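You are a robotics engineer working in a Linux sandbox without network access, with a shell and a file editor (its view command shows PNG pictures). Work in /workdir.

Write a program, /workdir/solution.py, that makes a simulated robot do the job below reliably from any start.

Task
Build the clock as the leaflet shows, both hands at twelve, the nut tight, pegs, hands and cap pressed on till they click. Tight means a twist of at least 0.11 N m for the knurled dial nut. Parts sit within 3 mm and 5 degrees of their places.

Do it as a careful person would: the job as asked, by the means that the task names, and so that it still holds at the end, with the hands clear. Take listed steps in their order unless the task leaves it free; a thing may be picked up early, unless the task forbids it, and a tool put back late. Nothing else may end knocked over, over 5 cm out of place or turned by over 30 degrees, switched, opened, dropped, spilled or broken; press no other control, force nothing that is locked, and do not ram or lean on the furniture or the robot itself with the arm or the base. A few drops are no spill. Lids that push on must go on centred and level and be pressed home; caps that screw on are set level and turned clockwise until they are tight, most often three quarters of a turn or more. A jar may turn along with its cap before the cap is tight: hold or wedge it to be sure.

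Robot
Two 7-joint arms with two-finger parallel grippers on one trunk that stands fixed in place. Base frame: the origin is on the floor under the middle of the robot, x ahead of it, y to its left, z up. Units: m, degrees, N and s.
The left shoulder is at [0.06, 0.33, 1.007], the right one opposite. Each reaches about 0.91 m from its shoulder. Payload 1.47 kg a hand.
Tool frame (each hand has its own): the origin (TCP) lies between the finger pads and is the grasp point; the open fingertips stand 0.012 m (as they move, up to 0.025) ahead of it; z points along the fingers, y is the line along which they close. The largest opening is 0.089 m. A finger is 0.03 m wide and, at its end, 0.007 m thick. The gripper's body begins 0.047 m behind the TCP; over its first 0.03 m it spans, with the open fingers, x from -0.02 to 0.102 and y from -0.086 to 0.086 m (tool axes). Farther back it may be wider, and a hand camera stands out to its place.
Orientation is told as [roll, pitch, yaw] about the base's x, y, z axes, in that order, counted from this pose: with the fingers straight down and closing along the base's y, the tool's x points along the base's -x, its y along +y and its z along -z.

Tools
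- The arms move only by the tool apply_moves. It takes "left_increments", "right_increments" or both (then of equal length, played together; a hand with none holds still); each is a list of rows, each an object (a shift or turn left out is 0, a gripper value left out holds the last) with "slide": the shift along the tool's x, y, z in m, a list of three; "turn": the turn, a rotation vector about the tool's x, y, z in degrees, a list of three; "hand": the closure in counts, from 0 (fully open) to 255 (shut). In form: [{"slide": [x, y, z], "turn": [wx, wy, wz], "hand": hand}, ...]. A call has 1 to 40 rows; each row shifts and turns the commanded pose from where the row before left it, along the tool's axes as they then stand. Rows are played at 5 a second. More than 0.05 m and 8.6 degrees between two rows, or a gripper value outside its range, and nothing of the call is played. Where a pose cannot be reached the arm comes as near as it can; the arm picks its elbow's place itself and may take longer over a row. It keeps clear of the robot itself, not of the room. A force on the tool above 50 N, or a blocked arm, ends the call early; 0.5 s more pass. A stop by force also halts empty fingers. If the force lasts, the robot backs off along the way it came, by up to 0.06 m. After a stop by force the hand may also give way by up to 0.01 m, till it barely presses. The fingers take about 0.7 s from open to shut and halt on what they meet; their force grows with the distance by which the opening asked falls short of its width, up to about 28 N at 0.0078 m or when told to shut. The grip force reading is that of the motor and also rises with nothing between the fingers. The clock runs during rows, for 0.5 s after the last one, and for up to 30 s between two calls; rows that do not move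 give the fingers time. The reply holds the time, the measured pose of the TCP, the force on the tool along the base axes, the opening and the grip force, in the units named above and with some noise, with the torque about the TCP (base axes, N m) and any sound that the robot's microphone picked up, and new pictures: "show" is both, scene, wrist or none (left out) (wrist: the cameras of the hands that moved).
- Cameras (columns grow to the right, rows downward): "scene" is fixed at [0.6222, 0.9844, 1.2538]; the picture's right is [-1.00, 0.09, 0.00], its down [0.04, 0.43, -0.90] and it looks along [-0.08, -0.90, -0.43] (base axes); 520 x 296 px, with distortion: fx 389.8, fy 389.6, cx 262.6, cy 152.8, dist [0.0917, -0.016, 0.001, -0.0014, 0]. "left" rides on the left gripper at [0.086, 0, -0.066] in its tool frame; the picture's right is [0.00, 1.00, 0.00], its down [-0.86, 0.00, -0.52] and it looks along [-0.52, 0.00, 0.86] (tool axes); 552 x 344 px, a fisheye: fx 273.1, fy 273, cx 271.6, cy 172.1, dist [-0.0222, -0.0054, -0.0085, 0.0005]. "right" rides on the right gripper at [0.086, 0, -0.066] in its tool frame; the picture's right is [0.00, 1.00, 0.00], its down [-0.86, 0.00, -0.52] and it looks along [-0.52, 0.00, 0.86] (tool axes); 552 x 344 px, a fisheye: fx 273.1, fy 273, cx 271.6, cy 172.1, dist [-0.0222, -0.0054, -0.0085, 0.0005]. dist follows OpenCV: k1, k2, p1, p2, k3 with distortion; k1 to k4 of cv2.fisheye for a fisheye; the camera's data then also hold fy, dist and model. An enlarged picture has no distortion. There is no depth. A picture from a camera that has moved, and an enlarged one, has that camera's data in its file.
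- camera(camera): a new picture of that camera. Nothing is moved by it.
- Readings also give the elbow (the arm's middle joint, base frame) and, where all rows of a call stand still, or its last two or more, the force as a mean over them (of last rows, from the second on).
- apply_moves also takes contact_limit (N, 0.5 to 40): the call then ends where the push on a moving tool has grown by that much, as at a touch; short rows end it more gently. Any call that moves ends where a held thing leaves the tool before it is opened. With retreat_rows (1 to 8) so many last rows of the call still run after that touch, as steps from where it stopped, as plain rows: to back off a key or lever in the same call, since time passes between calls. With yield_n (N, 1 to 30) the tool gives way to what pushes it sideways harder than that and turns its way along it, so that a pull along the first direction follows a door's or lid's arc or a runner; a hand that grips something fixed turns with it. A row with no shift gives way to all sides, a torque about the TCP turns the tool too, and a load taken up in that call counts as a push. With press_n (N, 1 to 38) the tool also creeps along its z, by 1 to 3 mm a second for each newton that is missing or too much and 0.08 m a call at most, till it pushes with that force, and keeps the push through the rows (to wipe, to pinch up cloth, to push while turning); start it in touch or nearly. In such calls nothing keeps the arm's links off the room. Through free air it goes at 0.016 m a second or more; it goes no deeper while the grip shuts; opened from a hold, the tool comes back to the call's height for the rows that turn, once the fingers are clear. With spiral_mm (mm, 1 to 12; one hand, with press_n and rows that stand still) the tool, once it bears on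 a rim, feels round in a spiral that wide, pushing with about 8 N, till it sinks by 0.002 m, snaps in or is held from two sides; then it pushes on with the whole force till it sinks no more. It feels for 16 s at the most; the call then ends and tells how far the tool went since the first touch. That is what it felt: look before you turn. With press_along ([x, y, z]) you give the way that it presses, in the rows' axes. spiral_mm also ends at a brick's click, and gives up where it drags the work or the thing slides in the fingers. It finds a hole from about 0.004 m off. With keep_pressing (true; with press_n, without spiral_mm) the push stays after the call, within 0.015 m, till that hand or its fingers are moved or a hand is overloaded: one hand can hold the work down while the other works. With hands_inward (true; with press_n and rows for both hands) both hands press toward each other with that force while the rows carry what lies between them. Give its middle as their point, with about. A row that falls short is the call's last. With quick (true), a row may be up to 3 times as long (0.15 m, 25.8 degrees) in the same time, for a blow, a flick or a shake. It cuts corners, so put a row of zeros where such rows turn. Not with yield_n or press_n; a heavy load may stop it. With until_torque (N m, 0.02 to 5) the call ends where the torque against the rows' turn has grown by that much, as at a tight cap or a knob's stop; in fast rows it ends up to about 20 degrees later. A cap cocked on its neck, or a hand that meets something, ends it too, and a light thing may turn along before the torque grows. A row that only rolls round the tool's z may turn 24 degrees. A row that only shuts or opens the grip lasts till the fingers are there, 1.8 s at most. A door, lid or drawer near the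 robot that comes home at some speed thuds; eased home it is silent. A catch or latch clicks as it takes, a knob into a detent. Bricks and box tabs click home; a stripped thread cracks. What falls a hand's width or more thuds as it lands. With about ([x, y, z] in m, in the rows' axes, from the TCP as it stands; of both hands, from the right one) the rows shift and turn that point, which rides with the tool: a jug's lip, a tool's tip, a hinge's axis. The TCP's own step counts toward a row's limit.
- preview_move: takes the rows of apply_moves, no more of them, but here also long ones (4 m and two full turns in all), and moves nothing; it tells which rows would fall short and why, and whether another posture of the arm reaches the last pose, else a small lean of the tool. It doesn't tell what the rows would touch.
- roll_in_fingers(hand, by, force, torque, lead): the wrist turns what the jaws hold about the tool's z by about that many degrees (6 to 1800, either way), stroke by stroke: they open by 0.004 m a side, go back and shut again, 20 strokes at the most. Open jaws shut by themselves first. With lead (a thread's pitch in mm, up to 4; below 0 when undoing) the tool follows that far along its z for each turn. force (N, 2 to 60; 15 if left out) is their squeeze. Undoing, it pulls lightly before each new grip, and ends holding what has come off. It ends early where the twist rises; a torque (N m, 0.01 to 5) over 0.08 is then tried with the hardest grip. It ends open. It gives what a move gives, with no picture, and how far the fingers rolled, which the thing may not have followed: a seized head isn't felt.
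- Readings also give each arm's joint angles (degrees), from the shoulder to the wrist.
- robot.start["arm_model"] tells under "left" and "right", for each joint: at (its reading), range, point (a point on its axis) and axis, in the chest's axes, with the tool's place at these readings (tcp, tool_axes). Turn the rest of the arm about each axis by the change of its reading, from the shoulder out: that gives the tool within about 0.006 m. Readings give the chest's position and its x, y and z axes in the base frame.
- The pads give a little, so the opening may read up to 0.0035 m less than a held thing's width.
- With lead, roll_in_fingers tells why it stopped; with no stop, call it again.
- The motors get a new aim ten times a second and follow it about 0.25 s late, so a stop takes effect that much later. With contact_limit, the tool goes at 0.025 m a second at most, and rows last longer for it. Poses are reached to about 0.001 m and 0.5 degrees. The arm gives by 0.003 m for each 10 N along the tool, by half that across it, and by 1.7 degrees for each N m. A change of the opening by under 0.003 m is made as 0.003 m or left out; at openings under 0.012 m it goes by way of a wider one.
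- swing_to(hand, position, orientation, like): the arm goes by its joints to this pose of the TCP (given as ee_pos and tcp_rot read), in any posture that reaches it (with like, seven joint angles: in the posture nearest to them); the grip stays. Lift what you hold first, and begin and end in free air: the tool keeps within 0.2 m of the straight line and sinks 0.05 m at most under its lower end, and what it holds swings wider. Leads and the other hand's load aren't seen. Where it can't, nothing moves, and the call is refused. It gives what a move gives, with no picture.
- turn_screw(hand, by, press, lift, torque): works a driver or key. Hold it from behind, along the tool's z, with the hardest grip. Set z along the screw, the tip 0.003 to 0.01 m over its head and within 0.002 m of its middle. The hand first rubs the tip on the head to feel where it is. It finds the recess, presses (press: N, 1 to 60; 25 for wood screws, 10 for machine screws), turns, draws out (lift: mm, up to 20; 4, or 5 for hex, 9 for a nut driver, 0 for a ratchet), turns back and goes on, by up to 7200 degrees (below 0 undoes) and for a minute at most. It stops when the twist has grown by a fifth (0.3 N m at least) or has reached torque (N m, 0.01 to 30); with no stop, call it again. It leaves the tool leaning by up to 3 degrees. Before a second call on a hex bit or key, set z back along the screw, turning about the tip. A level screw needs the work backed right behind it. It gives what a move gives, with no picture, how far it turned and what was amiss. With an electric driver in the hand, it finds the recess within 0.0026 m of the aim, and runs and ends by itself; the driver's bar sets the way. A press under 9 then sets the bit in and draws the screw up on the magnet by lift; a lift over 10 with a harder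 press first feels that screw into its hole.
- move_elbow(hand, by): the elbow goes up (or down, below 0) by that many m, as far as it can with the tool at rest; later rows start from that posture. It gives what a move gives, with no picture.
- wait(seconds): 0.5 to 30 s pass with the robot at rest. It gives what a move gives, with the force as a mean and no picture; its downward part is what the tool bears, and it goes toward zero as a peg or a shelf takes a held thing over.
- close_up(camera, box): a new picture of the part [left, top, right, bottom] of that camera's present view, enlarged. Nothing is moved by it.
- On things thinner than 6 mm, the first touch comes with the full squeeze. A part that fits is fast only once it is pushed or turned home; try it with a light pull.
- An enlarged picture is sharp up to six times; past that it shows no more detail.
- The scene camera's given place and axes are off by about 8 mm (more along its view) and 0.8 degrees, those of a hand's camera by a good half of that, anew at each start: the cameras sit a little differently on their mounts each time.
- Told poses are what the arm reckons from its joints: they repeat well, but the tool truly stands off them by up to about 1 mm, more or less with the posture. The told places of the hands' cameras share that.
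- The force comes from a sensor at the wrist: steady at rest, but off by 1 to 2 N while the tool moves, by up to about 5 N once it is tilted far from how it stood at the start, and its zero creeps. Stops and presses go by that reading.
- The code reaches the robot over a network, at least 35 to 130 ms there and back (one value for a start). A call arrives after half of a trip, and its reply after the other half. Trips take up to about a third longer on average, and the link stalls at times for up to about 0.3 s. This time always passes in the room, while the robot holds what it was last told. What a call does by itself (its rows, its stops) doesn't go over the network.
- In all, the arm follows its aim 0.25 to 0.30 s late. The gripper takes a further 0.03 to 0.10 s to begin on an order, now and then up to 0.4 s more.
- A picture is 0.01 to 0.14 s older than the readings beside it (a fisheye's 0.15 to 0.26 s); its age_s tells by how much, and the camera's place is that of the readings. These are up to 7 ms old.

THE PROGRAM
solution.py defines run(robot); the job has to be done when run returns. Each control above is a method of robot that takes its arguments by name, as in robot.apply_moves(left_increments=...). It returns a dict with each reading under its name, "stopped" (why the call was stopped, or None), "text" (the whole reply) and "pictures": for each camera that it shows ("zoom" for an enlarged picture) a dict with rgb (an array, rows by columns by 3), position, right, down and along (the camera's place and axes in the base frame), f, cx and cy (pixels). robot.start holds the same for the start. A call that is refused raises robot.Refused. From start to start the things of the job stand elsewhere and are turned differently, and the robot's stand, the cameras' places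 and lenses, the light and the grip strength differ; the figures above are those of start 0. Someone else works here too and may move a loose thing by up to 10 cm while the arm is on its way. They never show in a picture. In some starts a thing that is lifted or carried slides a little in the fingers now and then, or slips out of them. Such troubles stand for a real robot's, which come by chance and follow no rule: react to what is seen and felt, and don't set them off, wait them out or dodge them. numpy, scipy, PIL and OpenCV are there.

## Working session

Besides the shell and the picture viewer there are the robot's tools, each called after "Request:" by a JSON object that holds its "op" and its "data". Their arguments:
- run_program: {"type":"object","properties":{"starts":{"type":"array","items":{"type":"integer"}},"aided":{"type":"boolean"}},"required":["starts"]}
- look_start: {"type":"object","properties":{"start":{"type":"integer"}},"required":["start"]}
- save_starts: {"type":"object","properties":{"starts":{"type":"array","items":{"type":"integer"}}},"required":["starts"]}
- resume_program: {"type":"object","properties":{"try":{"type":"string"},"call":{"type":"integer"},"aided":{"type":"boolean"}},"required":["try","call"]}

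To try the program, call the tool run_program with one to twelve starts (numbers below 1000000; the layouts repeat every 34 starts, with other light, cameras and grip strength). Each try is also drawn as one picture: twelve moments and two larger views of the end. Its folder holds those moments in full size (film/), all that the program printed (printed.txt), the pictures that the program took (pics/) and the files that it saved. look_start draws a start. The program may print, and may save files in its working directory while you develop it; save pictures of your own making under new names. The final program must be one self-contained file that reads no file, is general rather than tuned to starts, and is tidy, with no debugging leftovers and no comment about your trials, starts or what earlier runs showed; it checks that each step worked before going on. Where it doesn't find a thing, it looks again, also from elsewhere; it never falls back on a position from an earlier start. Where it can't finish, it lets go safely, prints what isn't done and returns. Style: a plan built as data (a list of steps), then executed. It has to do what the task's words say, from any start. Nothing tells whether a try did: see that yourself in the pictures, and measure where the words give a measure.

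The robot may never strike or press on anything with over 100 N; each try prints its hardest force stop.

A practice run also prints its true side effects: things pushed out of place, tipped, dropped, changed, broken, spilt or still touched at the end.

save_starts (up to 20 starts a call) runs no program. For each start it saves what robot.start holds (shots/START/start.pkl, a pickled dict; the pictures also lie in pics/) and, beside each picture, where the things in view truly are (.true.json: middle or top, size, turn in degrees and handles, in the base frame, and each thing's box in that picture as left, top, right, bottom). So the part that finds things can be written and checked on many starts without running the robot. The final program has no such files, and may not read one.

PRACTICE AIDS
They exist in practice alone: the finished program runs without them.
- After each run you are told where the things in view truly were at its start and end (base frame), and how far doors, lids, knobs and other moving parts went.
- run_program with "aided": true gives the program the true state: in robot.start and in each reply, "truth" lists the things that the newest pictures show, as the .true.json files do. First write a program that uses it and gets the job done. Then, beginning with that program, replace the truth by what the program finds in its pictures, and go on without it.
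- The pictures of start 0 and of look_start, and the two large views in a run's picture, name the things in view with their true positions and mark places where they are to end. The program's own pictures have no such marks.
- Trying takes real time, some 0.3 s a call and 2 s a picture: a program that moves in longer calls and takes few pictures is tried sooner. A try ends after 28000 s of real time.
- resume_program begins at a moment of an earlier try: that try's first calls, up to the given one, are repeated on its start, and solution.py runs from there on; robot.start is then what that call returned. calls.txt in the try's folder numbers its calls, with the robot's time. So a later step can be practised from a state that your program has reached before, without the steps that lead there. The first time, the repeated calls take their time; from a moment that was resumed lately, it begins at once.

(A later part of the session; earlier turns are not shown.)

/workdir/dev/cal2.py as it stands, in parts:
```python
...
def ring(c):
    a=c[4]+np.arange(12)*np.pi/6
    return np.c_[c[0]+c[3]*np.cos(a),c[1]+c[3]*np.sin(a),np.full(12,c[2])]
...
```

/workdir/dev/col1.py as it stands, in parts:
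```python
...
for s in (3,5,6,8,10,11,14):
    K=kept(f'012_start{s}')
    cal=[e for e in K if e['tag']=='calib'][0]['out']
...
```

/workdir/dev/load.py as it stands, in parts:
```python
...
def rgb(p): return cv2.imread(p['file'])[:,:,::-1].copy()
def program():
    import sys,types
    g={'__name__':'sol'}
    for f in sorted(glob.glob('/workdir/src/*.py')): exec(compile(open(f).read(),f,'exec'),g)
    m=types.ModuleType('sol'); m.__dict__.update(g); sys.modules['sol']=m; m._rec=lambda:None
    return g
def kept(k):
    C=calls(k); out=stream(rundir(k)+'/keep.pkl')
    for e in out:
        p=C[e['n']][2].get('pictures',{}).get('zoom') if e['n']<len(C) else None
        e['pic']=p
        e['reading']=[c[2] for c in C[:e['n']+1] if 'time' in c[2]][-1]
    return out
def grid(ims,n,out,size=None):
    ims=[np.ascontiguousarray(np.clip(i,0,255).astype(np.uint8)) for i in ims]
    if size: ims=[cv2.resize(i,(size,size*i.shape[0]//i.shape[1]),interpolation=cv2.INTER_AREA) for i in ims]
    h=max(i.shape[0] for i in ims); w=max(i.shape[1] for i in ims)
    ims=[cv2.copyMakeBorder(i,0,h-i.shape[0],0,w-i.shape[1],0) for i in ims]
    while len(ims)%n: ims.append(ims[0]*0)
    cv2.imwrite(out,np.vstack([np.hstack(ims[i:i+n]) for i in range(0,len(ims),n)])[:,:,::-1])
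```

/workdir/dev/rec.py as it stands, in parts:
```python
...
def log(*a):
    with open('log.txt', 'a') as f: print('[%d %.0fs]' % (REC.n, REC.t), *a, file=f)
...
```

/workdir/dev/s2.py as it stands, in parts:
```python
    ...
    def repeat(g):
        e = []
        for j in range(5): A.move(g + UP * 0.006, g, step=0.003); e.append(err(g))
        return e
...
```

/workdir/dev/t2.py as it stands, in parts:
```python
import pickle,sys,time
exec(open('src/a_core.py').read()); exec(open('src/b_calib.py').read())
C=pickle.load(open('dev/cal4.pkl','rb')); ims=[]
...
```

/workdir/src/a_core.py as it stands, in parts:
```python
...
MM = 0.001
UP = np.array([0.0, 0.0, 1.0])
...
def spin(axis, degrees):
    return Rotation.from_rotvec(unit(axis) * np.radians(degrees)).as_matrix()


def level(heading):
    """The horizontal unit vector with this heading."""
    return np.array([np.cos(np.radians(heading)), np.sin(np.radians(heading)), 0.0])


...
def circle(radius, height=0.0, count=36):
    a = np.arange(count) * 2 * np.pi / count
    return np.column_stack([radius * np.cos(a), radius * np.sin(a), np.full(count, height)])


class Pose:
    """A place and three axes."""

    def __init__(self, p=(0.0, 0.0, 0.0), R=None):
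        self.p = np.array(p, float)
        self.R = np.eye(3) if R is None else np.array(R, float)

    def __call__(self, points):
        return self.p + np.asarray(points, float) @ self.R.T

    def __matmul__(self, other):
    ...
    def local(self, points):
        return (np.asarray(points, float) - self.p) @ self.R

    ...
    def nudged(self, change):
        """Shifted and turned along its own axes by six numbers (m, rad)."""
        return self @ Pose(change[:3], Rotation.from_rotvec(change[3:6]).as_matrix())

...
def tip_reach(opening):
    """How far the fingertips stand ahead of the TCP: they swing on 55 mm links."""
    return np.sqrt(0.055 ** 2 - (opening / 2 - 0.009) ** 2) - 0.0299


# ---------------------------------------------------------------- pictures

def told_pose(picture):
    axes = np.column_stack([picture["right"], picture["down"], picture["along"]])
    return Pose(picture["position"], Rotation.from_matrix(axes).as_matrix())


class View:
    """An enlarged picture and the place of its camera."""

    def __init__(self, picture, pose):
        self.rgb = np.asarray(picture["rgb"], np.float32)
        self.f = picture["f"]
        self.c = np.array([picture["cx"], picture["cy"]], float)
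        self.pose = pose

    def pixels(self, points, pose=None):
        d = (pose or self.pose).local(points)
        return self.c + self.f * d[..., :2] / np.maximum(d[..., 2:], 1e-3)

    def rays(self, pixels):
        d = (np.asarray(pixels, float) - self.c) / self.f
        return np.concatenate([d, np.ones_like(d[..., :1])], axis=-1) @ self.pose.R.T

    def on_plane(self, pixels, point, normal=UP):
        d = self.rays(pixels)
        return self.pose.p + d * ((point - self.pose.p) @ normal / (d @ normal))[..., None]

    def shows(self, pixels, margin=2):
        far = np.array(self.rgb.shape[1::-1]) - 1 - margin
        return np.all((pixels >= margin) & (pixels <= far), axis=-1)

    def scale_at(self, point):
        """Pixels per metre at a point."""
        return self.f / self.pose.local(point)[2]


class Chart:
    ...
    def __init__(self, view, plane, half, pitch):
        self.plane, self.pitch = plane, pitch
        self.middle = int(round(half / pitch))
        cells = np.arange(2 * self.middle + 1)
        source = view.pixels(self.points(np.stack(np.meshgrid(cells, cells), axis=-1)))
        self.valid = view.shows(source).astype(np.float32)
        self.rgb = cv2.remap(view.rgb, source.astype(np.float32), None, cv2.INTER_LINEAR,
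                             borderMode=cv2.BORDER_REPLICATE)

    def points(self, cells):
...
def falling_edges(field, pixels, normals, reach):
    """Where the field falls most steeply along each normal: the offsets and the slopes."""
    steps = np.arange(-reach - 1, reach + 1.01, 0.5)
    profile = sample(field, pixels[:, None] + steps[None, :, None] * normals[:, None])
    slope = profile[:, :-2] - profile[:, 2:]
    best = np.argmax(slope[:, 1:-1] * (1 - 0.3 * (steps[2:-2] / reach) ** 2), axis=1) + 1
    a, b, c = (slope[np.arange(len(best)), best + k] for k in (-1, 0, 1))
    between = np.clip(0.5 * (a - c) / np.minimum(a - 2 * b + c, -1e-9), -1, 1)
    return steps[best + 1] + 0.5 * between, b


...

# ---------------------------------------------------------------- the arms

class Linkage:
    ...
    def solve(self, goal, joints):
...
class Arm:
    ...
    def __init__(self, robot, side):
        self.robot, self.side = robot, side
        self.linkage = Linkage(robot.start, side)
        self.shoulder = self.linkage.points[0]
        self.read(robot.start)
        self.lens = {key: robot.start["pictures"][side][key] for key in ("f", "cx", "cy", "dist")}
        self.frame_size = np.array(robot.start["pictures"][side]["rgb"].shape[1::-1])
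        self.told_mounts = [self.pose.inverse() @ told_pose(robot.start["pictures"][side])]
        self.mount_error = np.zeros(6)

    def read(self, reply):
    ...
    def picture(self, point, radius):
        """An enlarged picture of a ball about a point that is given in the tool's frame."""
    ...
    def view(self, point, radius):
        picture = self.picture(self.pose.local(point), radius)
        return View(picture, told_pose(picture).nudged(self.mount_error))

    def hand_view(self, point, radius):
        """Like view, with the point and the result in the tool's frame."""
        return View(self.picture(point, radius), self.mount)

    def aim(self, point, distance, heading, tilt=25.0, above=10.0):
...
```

View /workdir/v/a.png

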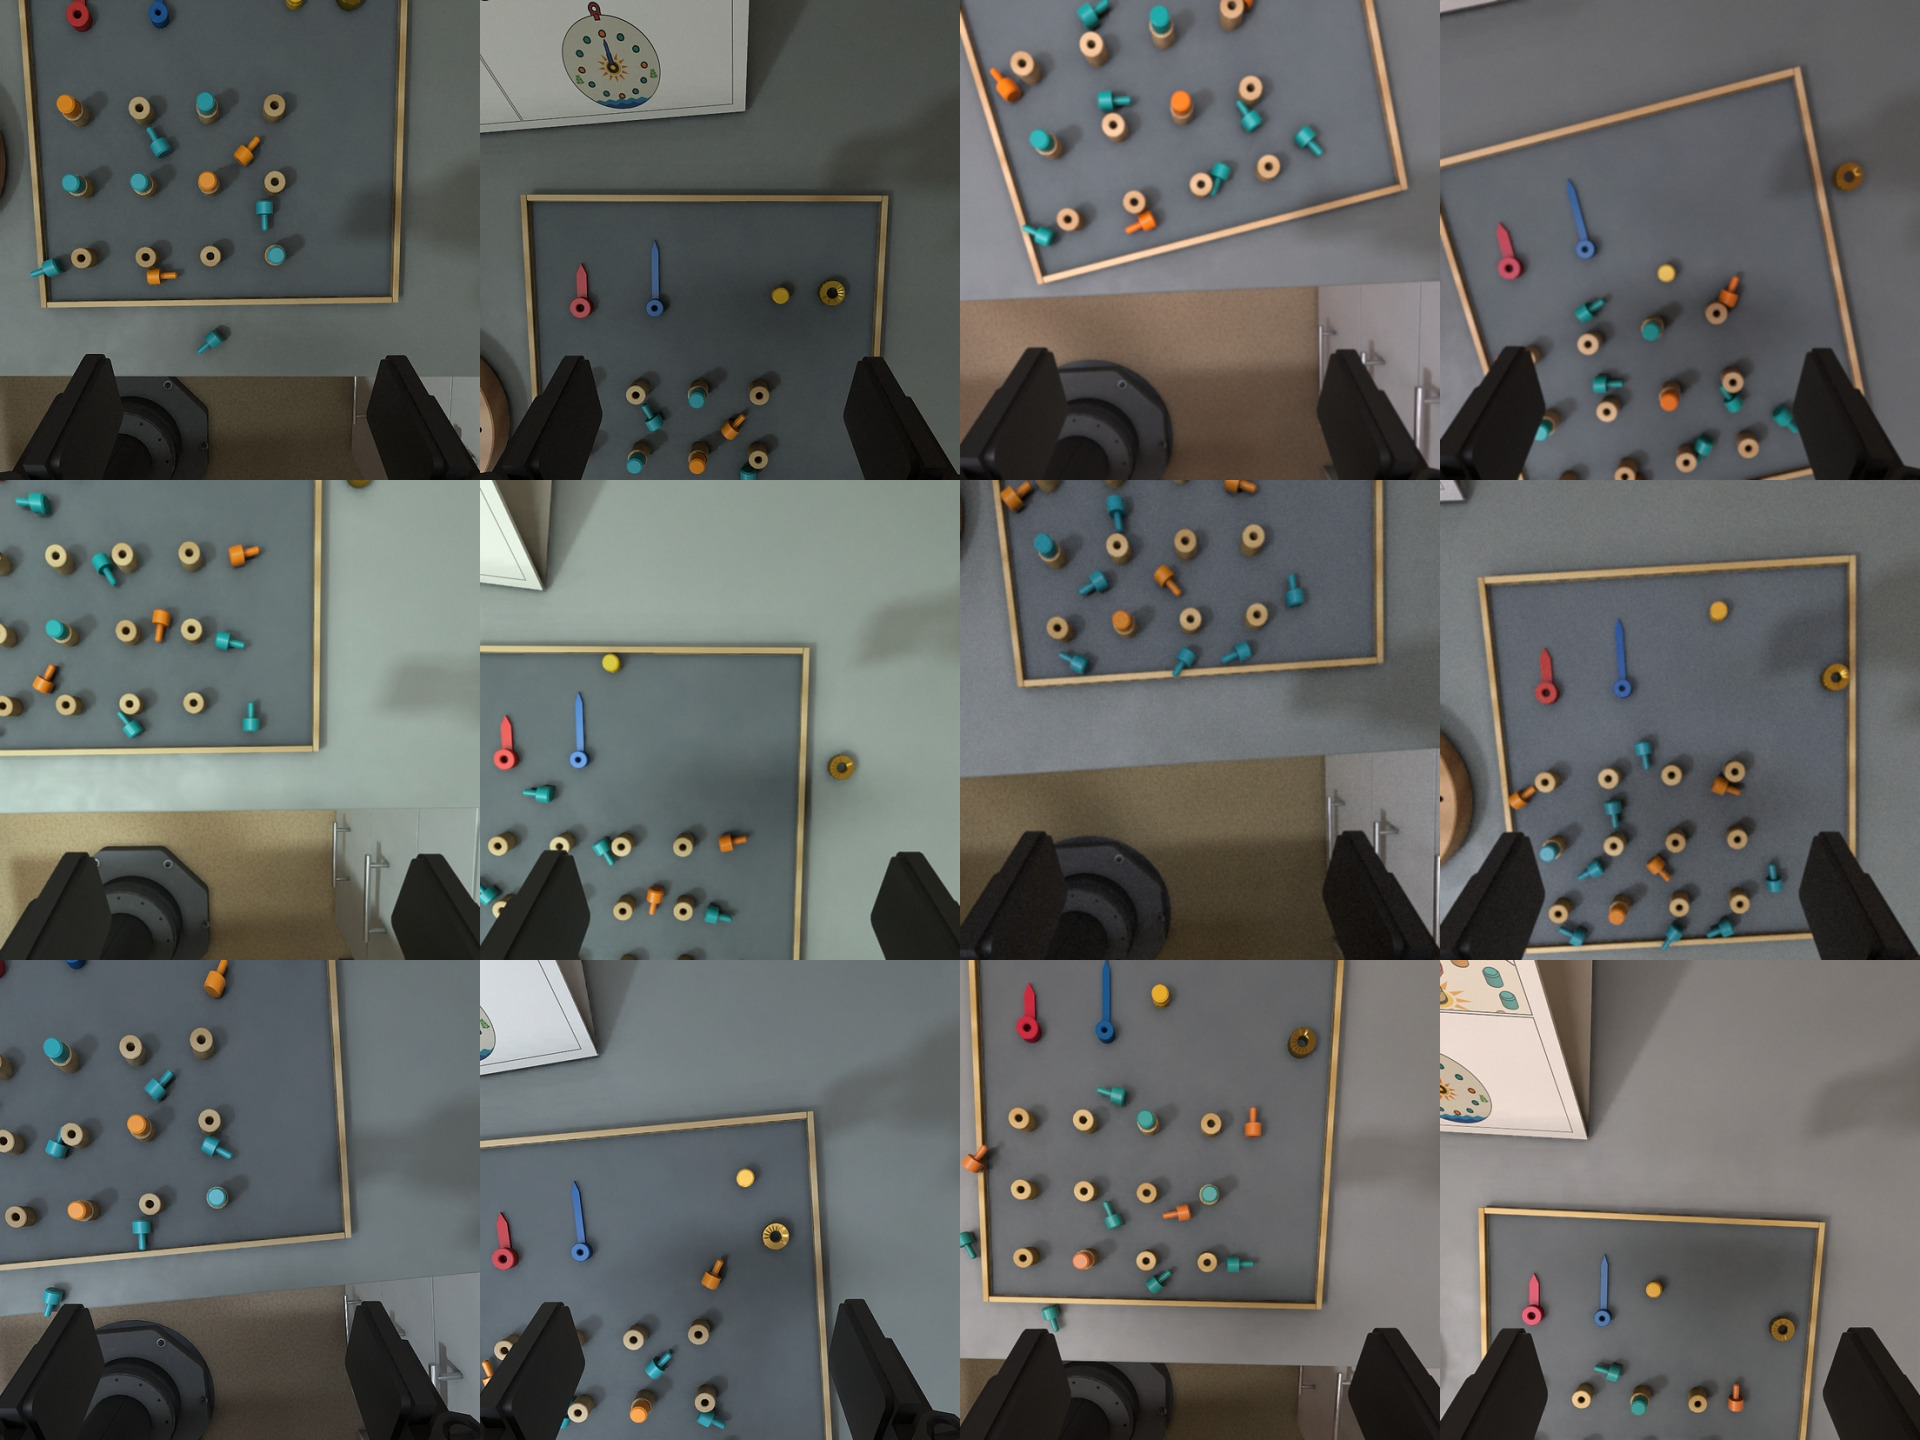

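```bash
cd /workdir && cat > dev/col2.py <<'E'
import sys; sys.path.insert(0,'dev')
from load import *
g=program(); globals().update({k:v for k,v in g.items() if k!='__name__'})
ims=[]
for s in (3,5,6,8,10,11,14):
    K=kept(f'012_start{s}')
    S=[e for e in K if e['tag']=='survey' and e['side']=='right']
    C=[e for e in K if e['tag']=='close' and e['side']=='right']
    grey=np.median(np.vstack([rgb(e['pic']).reshape(-1,3) for e in C]),axis=0); grey=grey/grey.mean()
    px=np.vstack([cv2.GaussianBlur(rgb(e['pic']).astype(np.float32),(0,0),0.8).reshape(-1,3) for e in S[1:3]+C])/grey
    R,G,B=px.T
    a=R-(G+B)/2; b=(G-B)*0.866
    hue=np.degrees(np.arctan2(b,a))%360; sat=np.hypot(a,b)/(px.max(axis=1)+10)
    H=np.histogram2d(sat,(hue+30)%360,bins=(100,280),range=((0,1),(0,280)))[0]
    im=np.clip(np.log1p(H)*40,0,255).astype(np.uint8)[::-1]
    im=cv2.applyColorMap(cv2.resize(im,None,fx=3,fy=2,interpolation=cv2.INTER_NEAREST),cv2.COLORMAP_INFERNO)[:,:,::-1].copy()
    for h in range(0,250,30): cv2.line(im,((h+30)*3,0),((h+30)*3,200),(90,90,90)); cv2.putText(im,str(h),((h+30)*3,12),0,0.4,(255,255,255))
    for y in (40,80,120,160): cv2.line(im,(0,y),(840,y),(60,60,60))
    ims.append(im)
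grid(ims,2,'v/a.png')
E
python dev/col2.py
```

```text
(no output)
```

View /workdir/v/a.png

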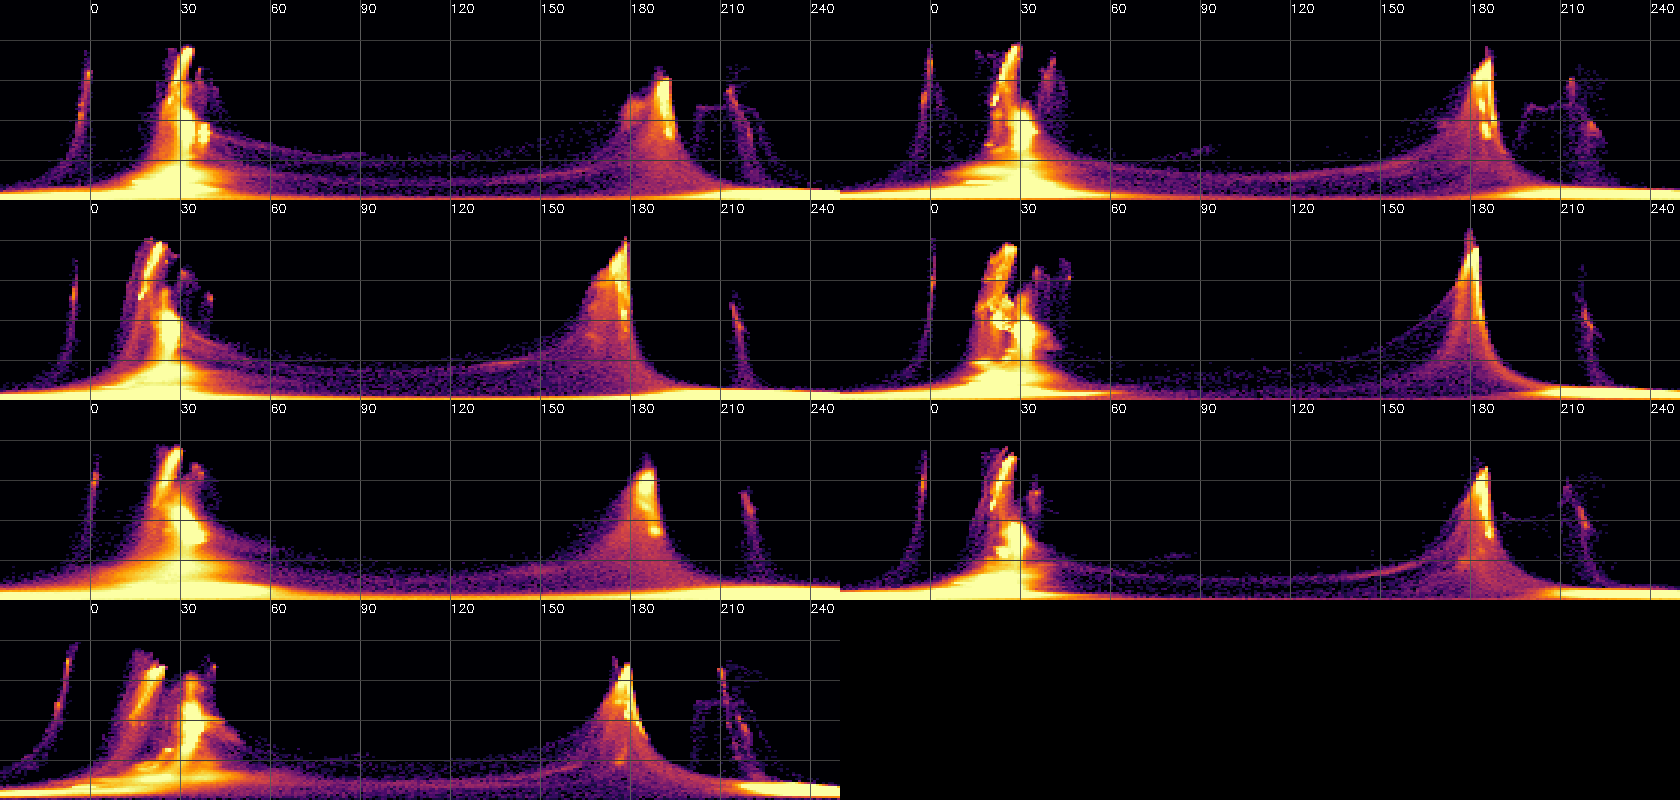

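```bash
cd /workdir && cat > dev/show4.py <<'E'
import sys; sys.path.insert(0,'dev')
from load import *
g=program()
ims=[]
for s in (3,5,6,8,10,11,14):
    K=kept(f'012_start{s}')
    S=[e for e in K if e['tag']=='close' and e['side']=='left']
    ims.append([rgb(S[i]['pic']) for i in (0,1,3,5)])
grid([ims[j][i] for i in range(4) for j in range(7)],7,'v/a.png',285)
E
python dev/show4.py
```

```text
(no output)
```

View /workdir/v/a.png

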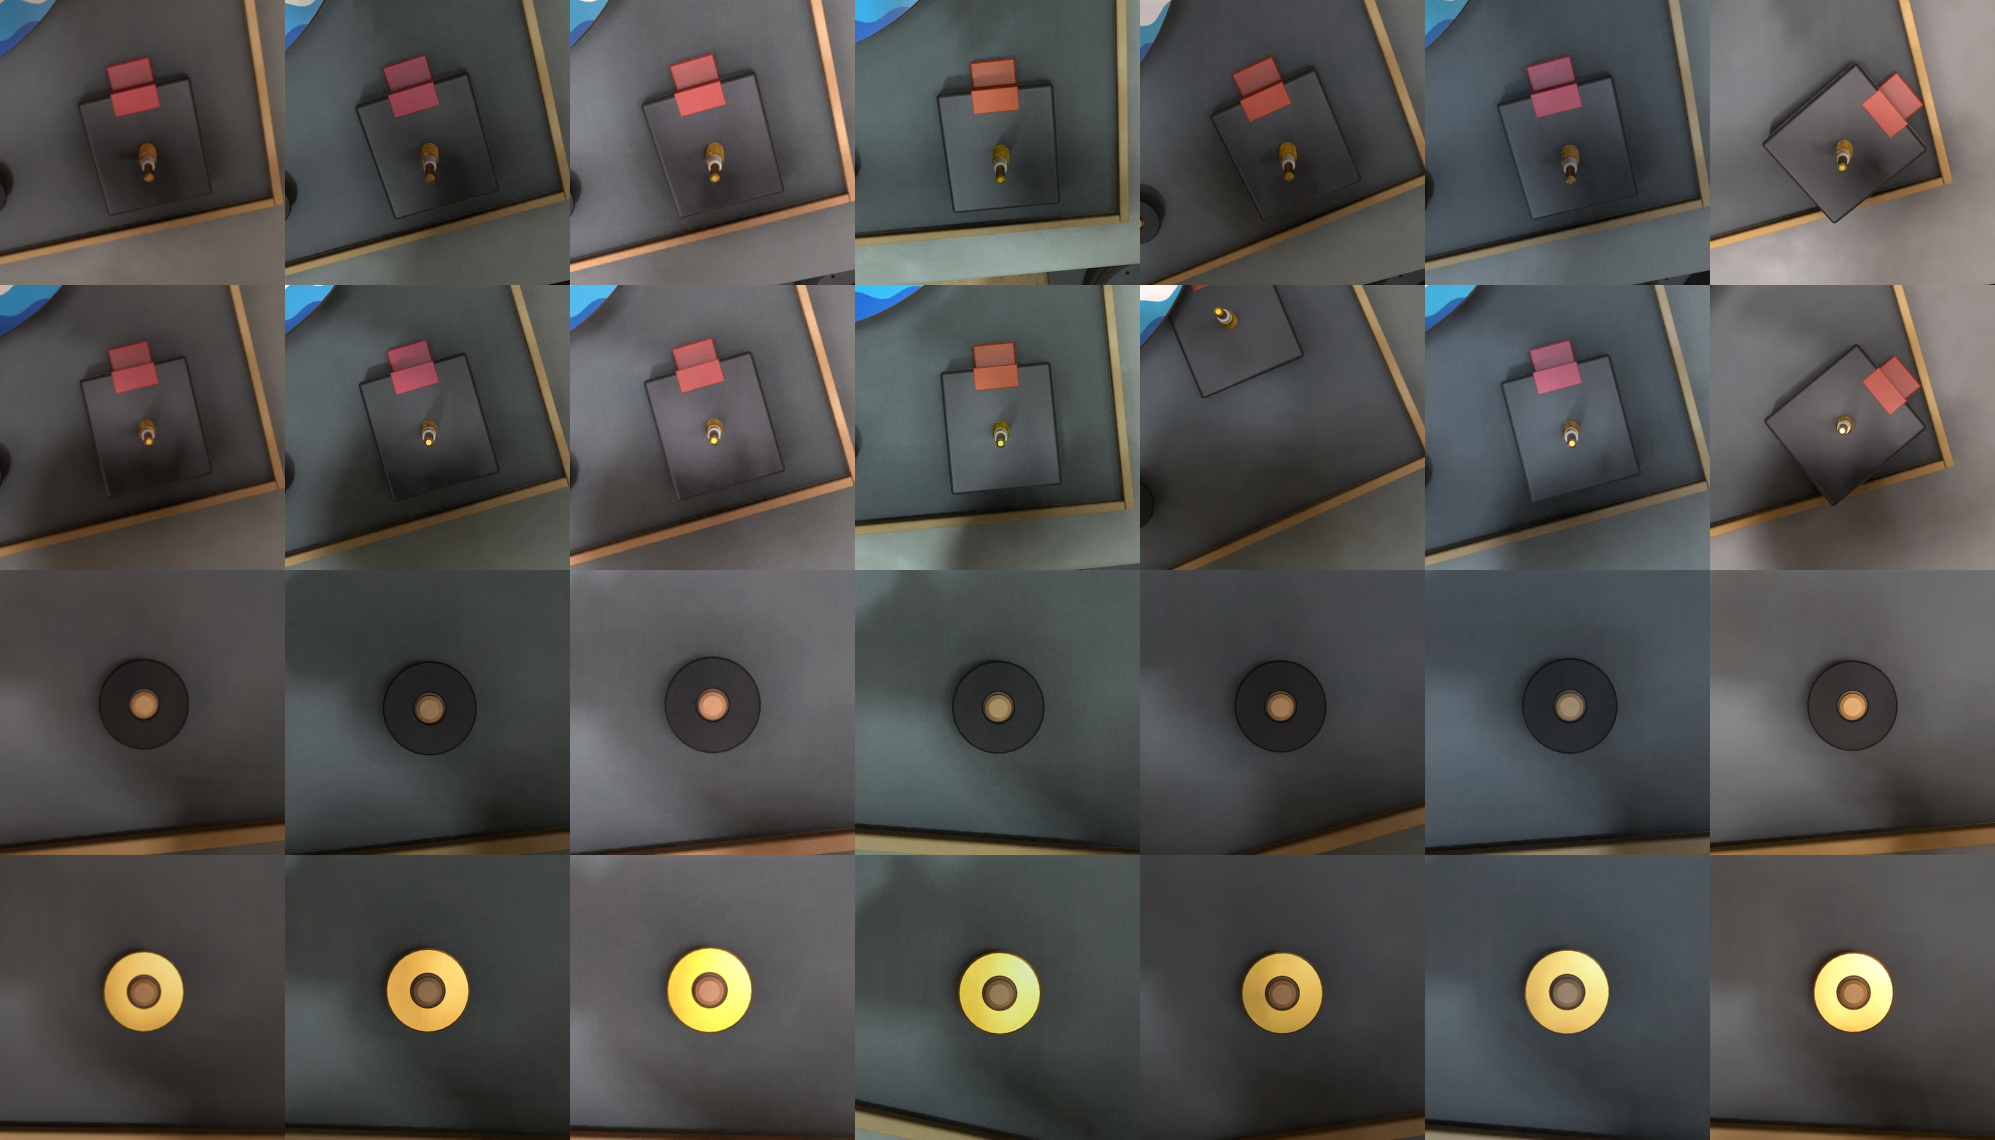

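```bash
cd /workdir && python - <<'E'
import re
s=open('src/a_core.py').read()
s=s.replace('''class Pose:
    """A place and three axes."""
''','''def cylinder(radius, low, high):
    return np.vstack([circle(radius, low), circle(radius, high)])


def block(xs, ys, zs):
    return np.array([[x, y, z] for x in xs for y in ys for z in zs], float)


class Pose:
    """A place and three axes."""
''')
s=s.replace('''# ---------------------------------------------------------------- pictures
''','''def finger_boxes(opening):
    """The two fingers as boxes in the tool's frame: lowest and highest corner of each."""
    boxes = MM * np.array([[[-16, 0, -11], [16, 7, 0]], [[-16, 0, -40], [16, 8, -11]],
                           [[-9, 0, -70], [9, 13, -11]]]) + [0, opening / 2, tip_reach(opening)]
    return np.vstack([boxes, np.sort(boxes * [1, -1, 1], axis=1)])


# ---------------------------------------------------------------- pictures

# Colours as (red - green, green - blue) over the brightest channel.
PALETTE = {"grey": (0.0, 0.0), "wood": (0.20, 0.24), "orange": (0.45, 0.36), "yellow": (0.20, 0.52),
           "red": (0.55, -0.02), "teal": (-0.55, -0.02), "blue": (-0.30, -0.32)}

''')
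s=s.replace('''    """An enlarged picture and the place of its camera."""

    def __init__(self, picture, pose):
        self.rgb = np.asarray(picture["rgb"], np.float32)
        self.f = picture["f"]
        self.c = np.array([picture["cx"], picture["cy"]], float)
        self.pose = pose
''','''    """An enlarged picture, the place of its camera, and the hands that stand in its way."""

    def __init__(self, picture, pose, grey=1.0, hands=()):
        self.rgb = (np.asarray(picture["rgb"]) / grey).astype(np.float32)
        self.f = picture["f"]
        self.c = np.array([picture["cx"], picture["cy"]], float)
        self.pose, self.hands = pose, list(hands)
        smooth = cv2.GaussianBlur(self.rgb, (0, 0), 0.9)
        self.light = np.log(smooth.mean(axis=2) + 15.0)
        self.chroma = -np.diff(smooth, axis=2) / (smooth.max(axis=2, keepdims=True) + 12.0)

    def tint(self, colour, rivals=None, palette=PALETTE):
        """For each pixel 1 at this colour, falling to 0 at any of the others."""
        own, shares = np.array(palette[colour]), []
        for name in rivals or palette:
            if name != colour:
                gap = own - palette[name]
                shares.append((self.chroma - palette[name]) @ gap / (gap @ gap))
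        return np.clip(np.min(shares, axis=0), 0.0, 1.0).astype(np.float32)

    def unhidden(self, points, margin=0.6 * MM):
        """Which of the points are in the picture and not behind a finger."""
        seen = self.shows(self.pixels(points), 4)
        for hand, opening in self.hands:
            eye = hand.local(self.pose.p)
            ray = hand.local(points) - eye
            for box in finger_boxes(opening) + [[-margin], [margin]]:
                cuts = (box - eye) / np.where(ray == 0, 1e-9, ray)[..., None, :]
                enter, leave = cuts.min(axis=-2).max(axis=-1), cuts.max(axis=-2).min(axis=-1)
                seen &= (enter > leave) | (enter > 1) | (leave < 0)
        return seen
''')
s=s.replace('''        self.valid = view.shows(source).astype(np.float32)
        self.rgb = cv2.remap(view.rgb, source.astype(np.float32), None, cv2.INTER_LINEAR,
                             borderMode=cv2.BORDER_REPLICATE)
''','''        self.valid, self.source = view.shows(source).astype(np.float32), source.astype(np.float32)
        self.rgb = self.drawn(view.rgb)

    def drawn(self, field):
        return cv2.remap(field, self.source, None, cv2.INTER_LINEAR, borderMode=cv2.BORDER_REPLICATE)
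''')
s=s.replace('''# ---------------------------------------------------------------- the arms
''','''def outline(view, pieces, spacing):
    """Samples of the outline of some convex pieces: two corners and a share for each, and its normal."""
    hulls, ends, shares, normals, first = [], [], [], [], 0
    for piece in pieces:
        pixels = view.pixels(piece).astype(np.float32)
        order = cv2.convexHull(pixels, clockwise=False, returnPoints=False).ravel()
        sides = pixels[np.roll(order, -1)] - pixels[order]
        lengths = np.maximum(np.linalg.norm(sides, axis=1), 1e-6)
        outward = sides @ [[0, -1], [1, 0]] / lengths[:, None]
        walk = np.arange(spacing / 2, lengths.sum(), spacing)
        side = np.searchsorted(np.cumsum(lengths), walk).clip(0, len(order) - 1)
        shares.append(1 - (np.cumsum(lengths)[side] - walk) / lengths[side])
        ends.append(first + np.column_stack([order[side], np.roll(order, -1)[side]]))
        normals.append(outward[side])
        hulls.append((outward, np.sum(outward * pixels[order], axis=1)))
        first += len(piece)
    owner = np.repeat(np.arange(len(pieces)), [len(share) for share in shares])
    ends, shares, normals = np.vstack(ends), np.concatenate(shares), np.vstack(normals)
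    points = between(pieces, ends, shares)
    free, outside = view.unhidden(points), view.pixels(points) + 2.0 * normals
    for index, (outward, offsets) in enumerate(hulls):
        free &= (owner == index) | ((outside @ outward.T - offsets).max(axis=1) > 1.0)
    return ends[free], shares[free], normals[free]


def between(pieces, ends, shares):
    corners = np.vstack(pieces)
    return corners[ends[:, 0]] * (1 - shares[:, None]) + corners[ends[:, 1]] * shares[:, None]


def fit_outline(sights, guess, spread, reaches=(3 * MM, 1.5 * MM, 0.7 * MM, 0.4 * MM), steep=0.08):
    """Fits a shape's numbers so that its outline lies where the pictures' fields fall off.

    Each sight is a view, a field in it and a function from the numbers to convex pieces. Returns the
    numbers and the share of the outline that lies on an edge.
    """
    guess, spread = np.array(guess, float), np.array(spread, float)
    x = guess.copy()
    for reach in reaches:
        marks, total = [], 0
        for view, field, shape in sights:
            pieces = shape(x)
            scale = view.scale_at(pieces[0].mean(axis=0))
            size = np.ptp(view.pixels(np.vstack(pieces)), axis=0).max()
            ends, shares, normals = outline(view, pieces, max(size / 40, 2.0))
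            total += len(ends)
            if len(ends):
                pixels = view.pixels(between(pieces, ends, shares))
                offsets, slopes = falling_edges(field, pixels, normals, max(np.ceil(reach * scale), 2))
                found = slopes > max(0.3 * steep, min(steep, 0.3 * np.percentile(slopes, 80)))
                marks.append((view, shape, ends[found], shares[found], normals[found],
                              (pixels + offsets[:, None] * normals)[found], max(0.12 * MM * scale, 0.5)))

        def misses(numbers):
            return np.concatenate([np.zeros(0)] + [
                np.sum((view.pixels(between(shape(numbers), ends, shares)) - pixels) * normals, axis=1) / noise
                for view, shape, ends, shares, normals, pixels, noise in marks])

        for _ in range(3):
            miss = misses(x)
            slopes = np.column_stack([(misses(x + 1e-3 * step) - miss) / 1e-3 for step in np.diag(spread)])
            weights = 0.1 / (1 + (miss / max(1.5, 0.25 * reach / (0.12 * MM))) ** 2)
            x = x - spread * np.linalg.solve(slopes.T @ (weights[:, None] * slopes) + np.eye(len(x)),
                                             slopes.T @ (weights * miss) + (x - guess) / spread)
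    return x, np.sum(np.abs(misses(x)) < 2.5) / max(total, 12)


# ---------------------------------------------------------------- the arms
''')
s=s.replace('''    between = np.clip(0.5 * (a - c) / np.minimum(a - 2 * b + c, -1e-9), -1, 1)
    return steps[best + 1] + 0.5 * between, b''','''    return steps[best + 1] + 0.5 * np.clip(0.5 * (a - c) / np.minimum(a - 2 * b + c, -1e-9), -1, 1), b''')
s=s.replace('''        self.mount_error = np.zeros(6)
''','''        self.mount_error, self.grey = np.zeros(6), np.ones(3)
''')
s=s.replace('''        return View(picture, told_pose(picture).nudged(self.mount_error))
''','''        return View(picture, told_pose(picture).nudged(self.mount_error), self.grey,
                    [(self.pose, self.opening)])
''')
s=s.replace('''        return View(self.picture(point, radius), self.mount)
''','''        return View(self.picture(point, radius), self.mount, self.grey, [(Pose(), self.opening)])
''')
open('src/a_core.py','w').write(s)
E
cat >> dev/load.py <<'E'
class Data:
    """views of a survey run"""
    def __init__(s,run,g):
        s.g=g; s.K=kept(run); s.cal=[e for e in s.K if e['tag']=='calib'][0]['out']; s.grey={}
        for side in('left','right'):
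            e=[e for e in s.K if e['tag']=='case' and e['side']==side][0]
            s.grey[side]=1; v=s.view(e); ring=s.cal[side][0]
            px=v.pixels(ring[:3]+g['circle'](0.088,-0.024)); px=px[v.shows(px)].astype(int)
            m=np.median(v.rgb[px[:,1],px[:,0]],axis=0); s.grey[side]=m/m.mean()
        s.ring=s.cal['right'][0]; s.k=s.ring[3]/0.06
    def table(s,side): return s.cal[side][0][2]-0.0236*s.k
    def view(s,e):
        g=s.g; p=dict(e['pic']); p['rgb']=rgb(p); side=e['side']; r=e['reading']
        R=g['Rotation'].from_euler('xyz',r[side+'_tcp_rot'],degrees=True).as_matrix()@g['FINGERS_DOWN']
        return g['View'](p,g['told_pose'](p).nudged(s.cal[side][1]),s.grey[side],[(g['Pose'](r[side+'_ee_pos'],R),r[side+'_opening'])])
    def of(s,tag,name='',side=None): return [e for e in s.K if e['tag']==tag and name in e.get('thing',{}).get('name','') and side in(None,e['side'])]
def draw(g,view,groups,zoom=1,crop=None):
    im=cv2.resize(np.clip(view.rgb,0,255).astype(np.uint8),None,fx=zoom,fy=zoom,interpolation=cv2.INTER_CUBIC); allp=[]
    for pieces in groups:
        ends,sh,n=g['outline'](view,pieces,3.0)
        px=(view.pixels(g['between'](pieces,ends,sh))+0.5)*zoom-0.5; allp.append((view.pixels(np.vstack(pieces))+0.5)*zoom)
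        for p in px:
            x,y=np.round(p).astype(int)
            if 0<=x<im.shape[1] and 0<=y<im.shape[0]: im[y,x]=(255,255,255); im[y,max(x-1,0)]=(0,0,0)
    if crop:
        c=(np.vstack(allp).min(0)+np.vstack(allp).max(0))/2; im=cv2.getRectSubPix(im,(crop,crop),tuple(np.round(c)))
    return im
E
cat > dev/mv1.py <<'E'
import sys; sys.path.insert(0,'dev')
from load import *
g=program(); globals().update({k:v for k,v in g.items() if k!='__name__'})
np.set_printoptions(precision=2,suppress=True,linewidth=170)
ims=[]
for s in (3,5,6,8,11):
    D=Data(f'012_start{s}',g); k=D.k
    E=D.of('close','movement'); V=[D.view(e) for e in E]; t=E[0]['thing']
    yaw=t['yaw']+90
    def pose(x): return Pose(x[:3],spin(UP,x[3]))
    def red(x): return [pose(x)(k*MM*block((x[4],x[5]),(-x[6],x[6]),(16.0,16.2))), pose(x)(k*MM*block((26,x[7]),(-x[8],x[8]),(0,x[9])))]
    def bush(x): return [pose(x)(k*MM*cylinder(x[10],16,x[11]))]
    def top(x): return [pose(x)(k*MM*block((-x[12],x[12]),(-x[12],x[12]),(16,16.01)))]
    x0=np.r_[np.array(t['centre'][:2])-0.0085*level(yaw)[:2],D.table('left')+0.0058*k,yaw,16,26.3,9,43,9,5,3.75,31.5,25.3]
    sp=np.r_[3*MM,3*MM,0.01*MM,5,3,3,2,3,2,4,1,3,1]
    S=[(v,v.tint('red'),red) for v in V]+[(v,v.tint('yellow',['grey']),bush) for v in V]+[(v,v.light,top) for v in V]
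    t0=__import__('time').time(); x,q=fit_outline(S,x0,sp); print(s,'%.3f'%k,(x[:3]-x0[:3])*1000,x[3:],q,__import__('time').time()-t0)
    ims+=[draw(g,v,[red(x),bush(x),top(x)],1,380) for v in V]
grid(ims,5,'v/a.png')
E
python dev/mv1.py
```

```text
3 1.015 [ 0.67 -0.89 -0.  ] [-2.28 16.   26.3  10.47 42.33 10.49  4.72  4.26 28.18 24.8 ] 0.494949494949495 0.07154965400695801
5 1.057 [0.72 0.45 0.  ] [ 0.35 16.   26.3  10.38 42.43 10.31  5.    4.02 28.   24.64] 0.45845697329376855 0.07500028610229492
6 1.103 [0.48 1.01 0.  ] [ 2.74 16.   26.5  10.42 42.55 10.22  7.22  4.2  25.55 24.81] 0.5066469719350074 0.07058095932006836
8 1.032 [-0.7 -0.5  0. ] [-2.27 16.   26.3  10.42 42.76 10.35  7.71  3.97 23.87 24.75] 0.5089903181189488 0.0768742561340332
11 1.102 [-0.71  0.43  0.  ] [ 4.25 16.   26.3  10.36 42.33 10.33  6.64  4.19 24.75 24.74] 0.5073529411764706 0.07304787635803223
```

View /workdir/v/a.png

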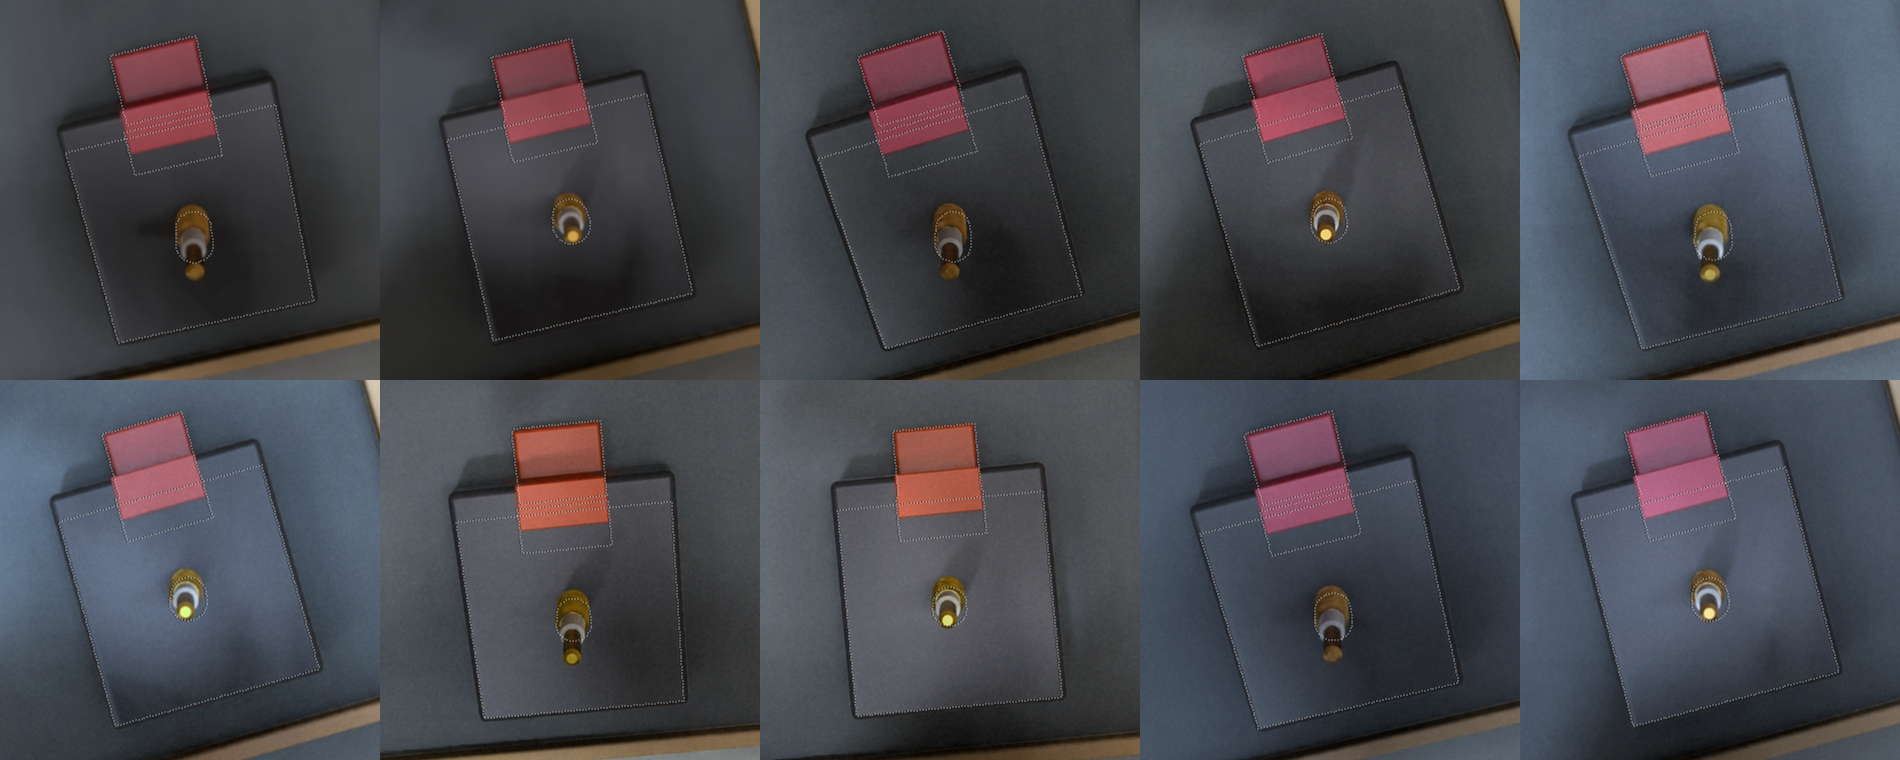

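```bash
cd /workdir && cat > dev/pos1.py <<'E'
import sys; sys.path.insert(0,'dev')
from load import *
g=program(); globals().update({k:v for k,v in g.items() if k!='__name__'})
np.set_printoptions(precision=4,suppress=True,linewidth=170)
D=Data('012_start11',g); v=D.view(D.of('survey')[2]); z=D.table('right')+0.012
for n,px in dict(red=(23,295),blue=(100,290),cap=(265,217),nut=(295,276),peg=(233,312)).items(): print(n,v.on_plane(np.array(px)*552/480,np.array([0,0,z])))
print(D.cal, D.k)
for t in [e for e in D.K if e['tag']=='truth'][0]['truth']: print(t['name'],t['centre'],t['yaw'],t['tilt'])
E
python dev/pos1.py; cat runs/012_start11/calls.txt | sed -n 1,70p | cut -c1-100
```

```text
red [ 0.7474 -0.1755  0.7473]
blue [ 0.7491 -0.2372  0.7473]
cap [ 0.8012 -0.3702  0.7473]
nut [ 0.7544 -0.3924  0.7473]
peg [ 0.7274 -0.3423  0.7473]
{'right': (array([   0.681 ,    0.0082,    0.7613,    0.0661, -147.2172]), array([ 0.0065,  0.0066, -0.0118,  0.0024, -0.0012,  0.0103]), array([ 0.0876, -0.0006, -0.0646]), array([[ 0.0008, -0.8558, -0.5174],
       [ 1.    ,  0.0007,  0.0004],
       [ 0.    , -0.5174,  0.8558]])), 'left': (array([  0.6807,   0.0074,   0.7617,   0.0659, 122.5922]), array([-0.0013,  0.0005,  0.0026,  0.0028,  0.004 , -0.0027]), array([ 0.085 ,  0.0016, -0.0659]), array([[ 0.0011, -0.8559, -0.5171],
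       [ 1.    ,  0.0011,  0.0004],
       [ 0.0003, -0.5171,  0.8559]]))} 1.1022685433049517
clock case [0.701, 0.008, 0.754] -87.0 0
clock movement [0.563, 0.239, 0.771] -85.0 0
printed clock dial [0.704, 0.333, 0.781] -85.0 0
rubber washer [0.544, 0.331, 0.753] -85.0 0
brass washer [0.538, 0.407, 0.753] -85.0 0
teal hour peg [0.541, -0.273, 0.75] 146.0 90
teal hour peg [0.567, -0.334, 0.757] -87.0 0
orange hour peg [0.621, -0.28, 0.757] -87.0 0
teal hour peg [0.599, -0.121, 0.743] 114.0 90
teal hour peg [0.488, -0.191, 0.743] 68.0 90
orange hour peg [0.651, -0.156, 0.75] 35.0 90
teal hour peg [0.616, -0.215, 0.75] 15.0 90
teal hour peg [0.604, -0.336, 0.75] -100.0 90
orange hour peg [0.727, -0.344, 0.75] 14.0 90
teal hour peg [0.675, -0.226, 0.757] -87.0 0
teal hour peg [0.654, -0.296, 0.75] -2.0 90
1 3.5 s swing_to
2 6.9 s swing_to
3 10.0 s apply_moves
4 10.1 s close_up
5 11.8 s apply_moves
6 11.9 s close_up
7 13.5 s apply_moves
8 13.6 s close_up
9 15.4 s apply_moves
10 15.4 s close_up
11 17.5 s apply_moves
12 17.6 s close_up
13 20.4 s apply_moves
14 20.4 s close_up
15 22.5 s apply_moves
16 22.5 s close_up
17 24.2 s apply_moves
18 24.3 s close_up
19 25.6 s apply_moves
20 25.7 s close_up
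21 27.1 s apply_moves
22 27.1 s close_up
23 27.2 s close_up
24 27.7 s close_up
25 30.7 s apply_moves
26 33.9 s apply_moves
27 33.9 s close_up
28 35.6 s apply_moves
29 35.7 s close_up
30 37.3 s apply_moves
31 37.4 s close_up
32 39.2 s apply_moves
33 39.3 s close_up
34 41.3 s apply_moves
35 41.4 s close_up
36 44.3 s apply_moves
37 44.3 s close_up
38 46.4 s apply_moves
39 46.4 s close_up
40 48.1 s apply_moves
41 48.1 s close_up
42 49.3 s apply_moves
43 49.4 s close_up
44 50.8 s apply_moves
45 50.8 s close_up
46 50.9 s close_up
47 51.2 s close_up
48 54.0 s apply_moves
49 56.5 s apply_moves
50 56.6 s close_up
51 59.0 s apply_moves
52 59.0 s close_up
53 61.4 s apply_moves
54 61.4 s close_up
55 63.8 s apply_moves
56 63.9 s close_up
57 65.6 s apply_moves
58 65.7 s close_up
59 67.8 s apply_moves
60 67.9 s close_up
61 70.1 s apply_moves
62 70.1 s close_up
63 71.9 s apply_moves
64 71.9 s close_up
65 73.7 s apply_moves
66 73.8 s close_up
67 75.6 s apply_moves
68 75.6 s close_up
69 77.4 s apply_moves
70 77.4 s close_up
```

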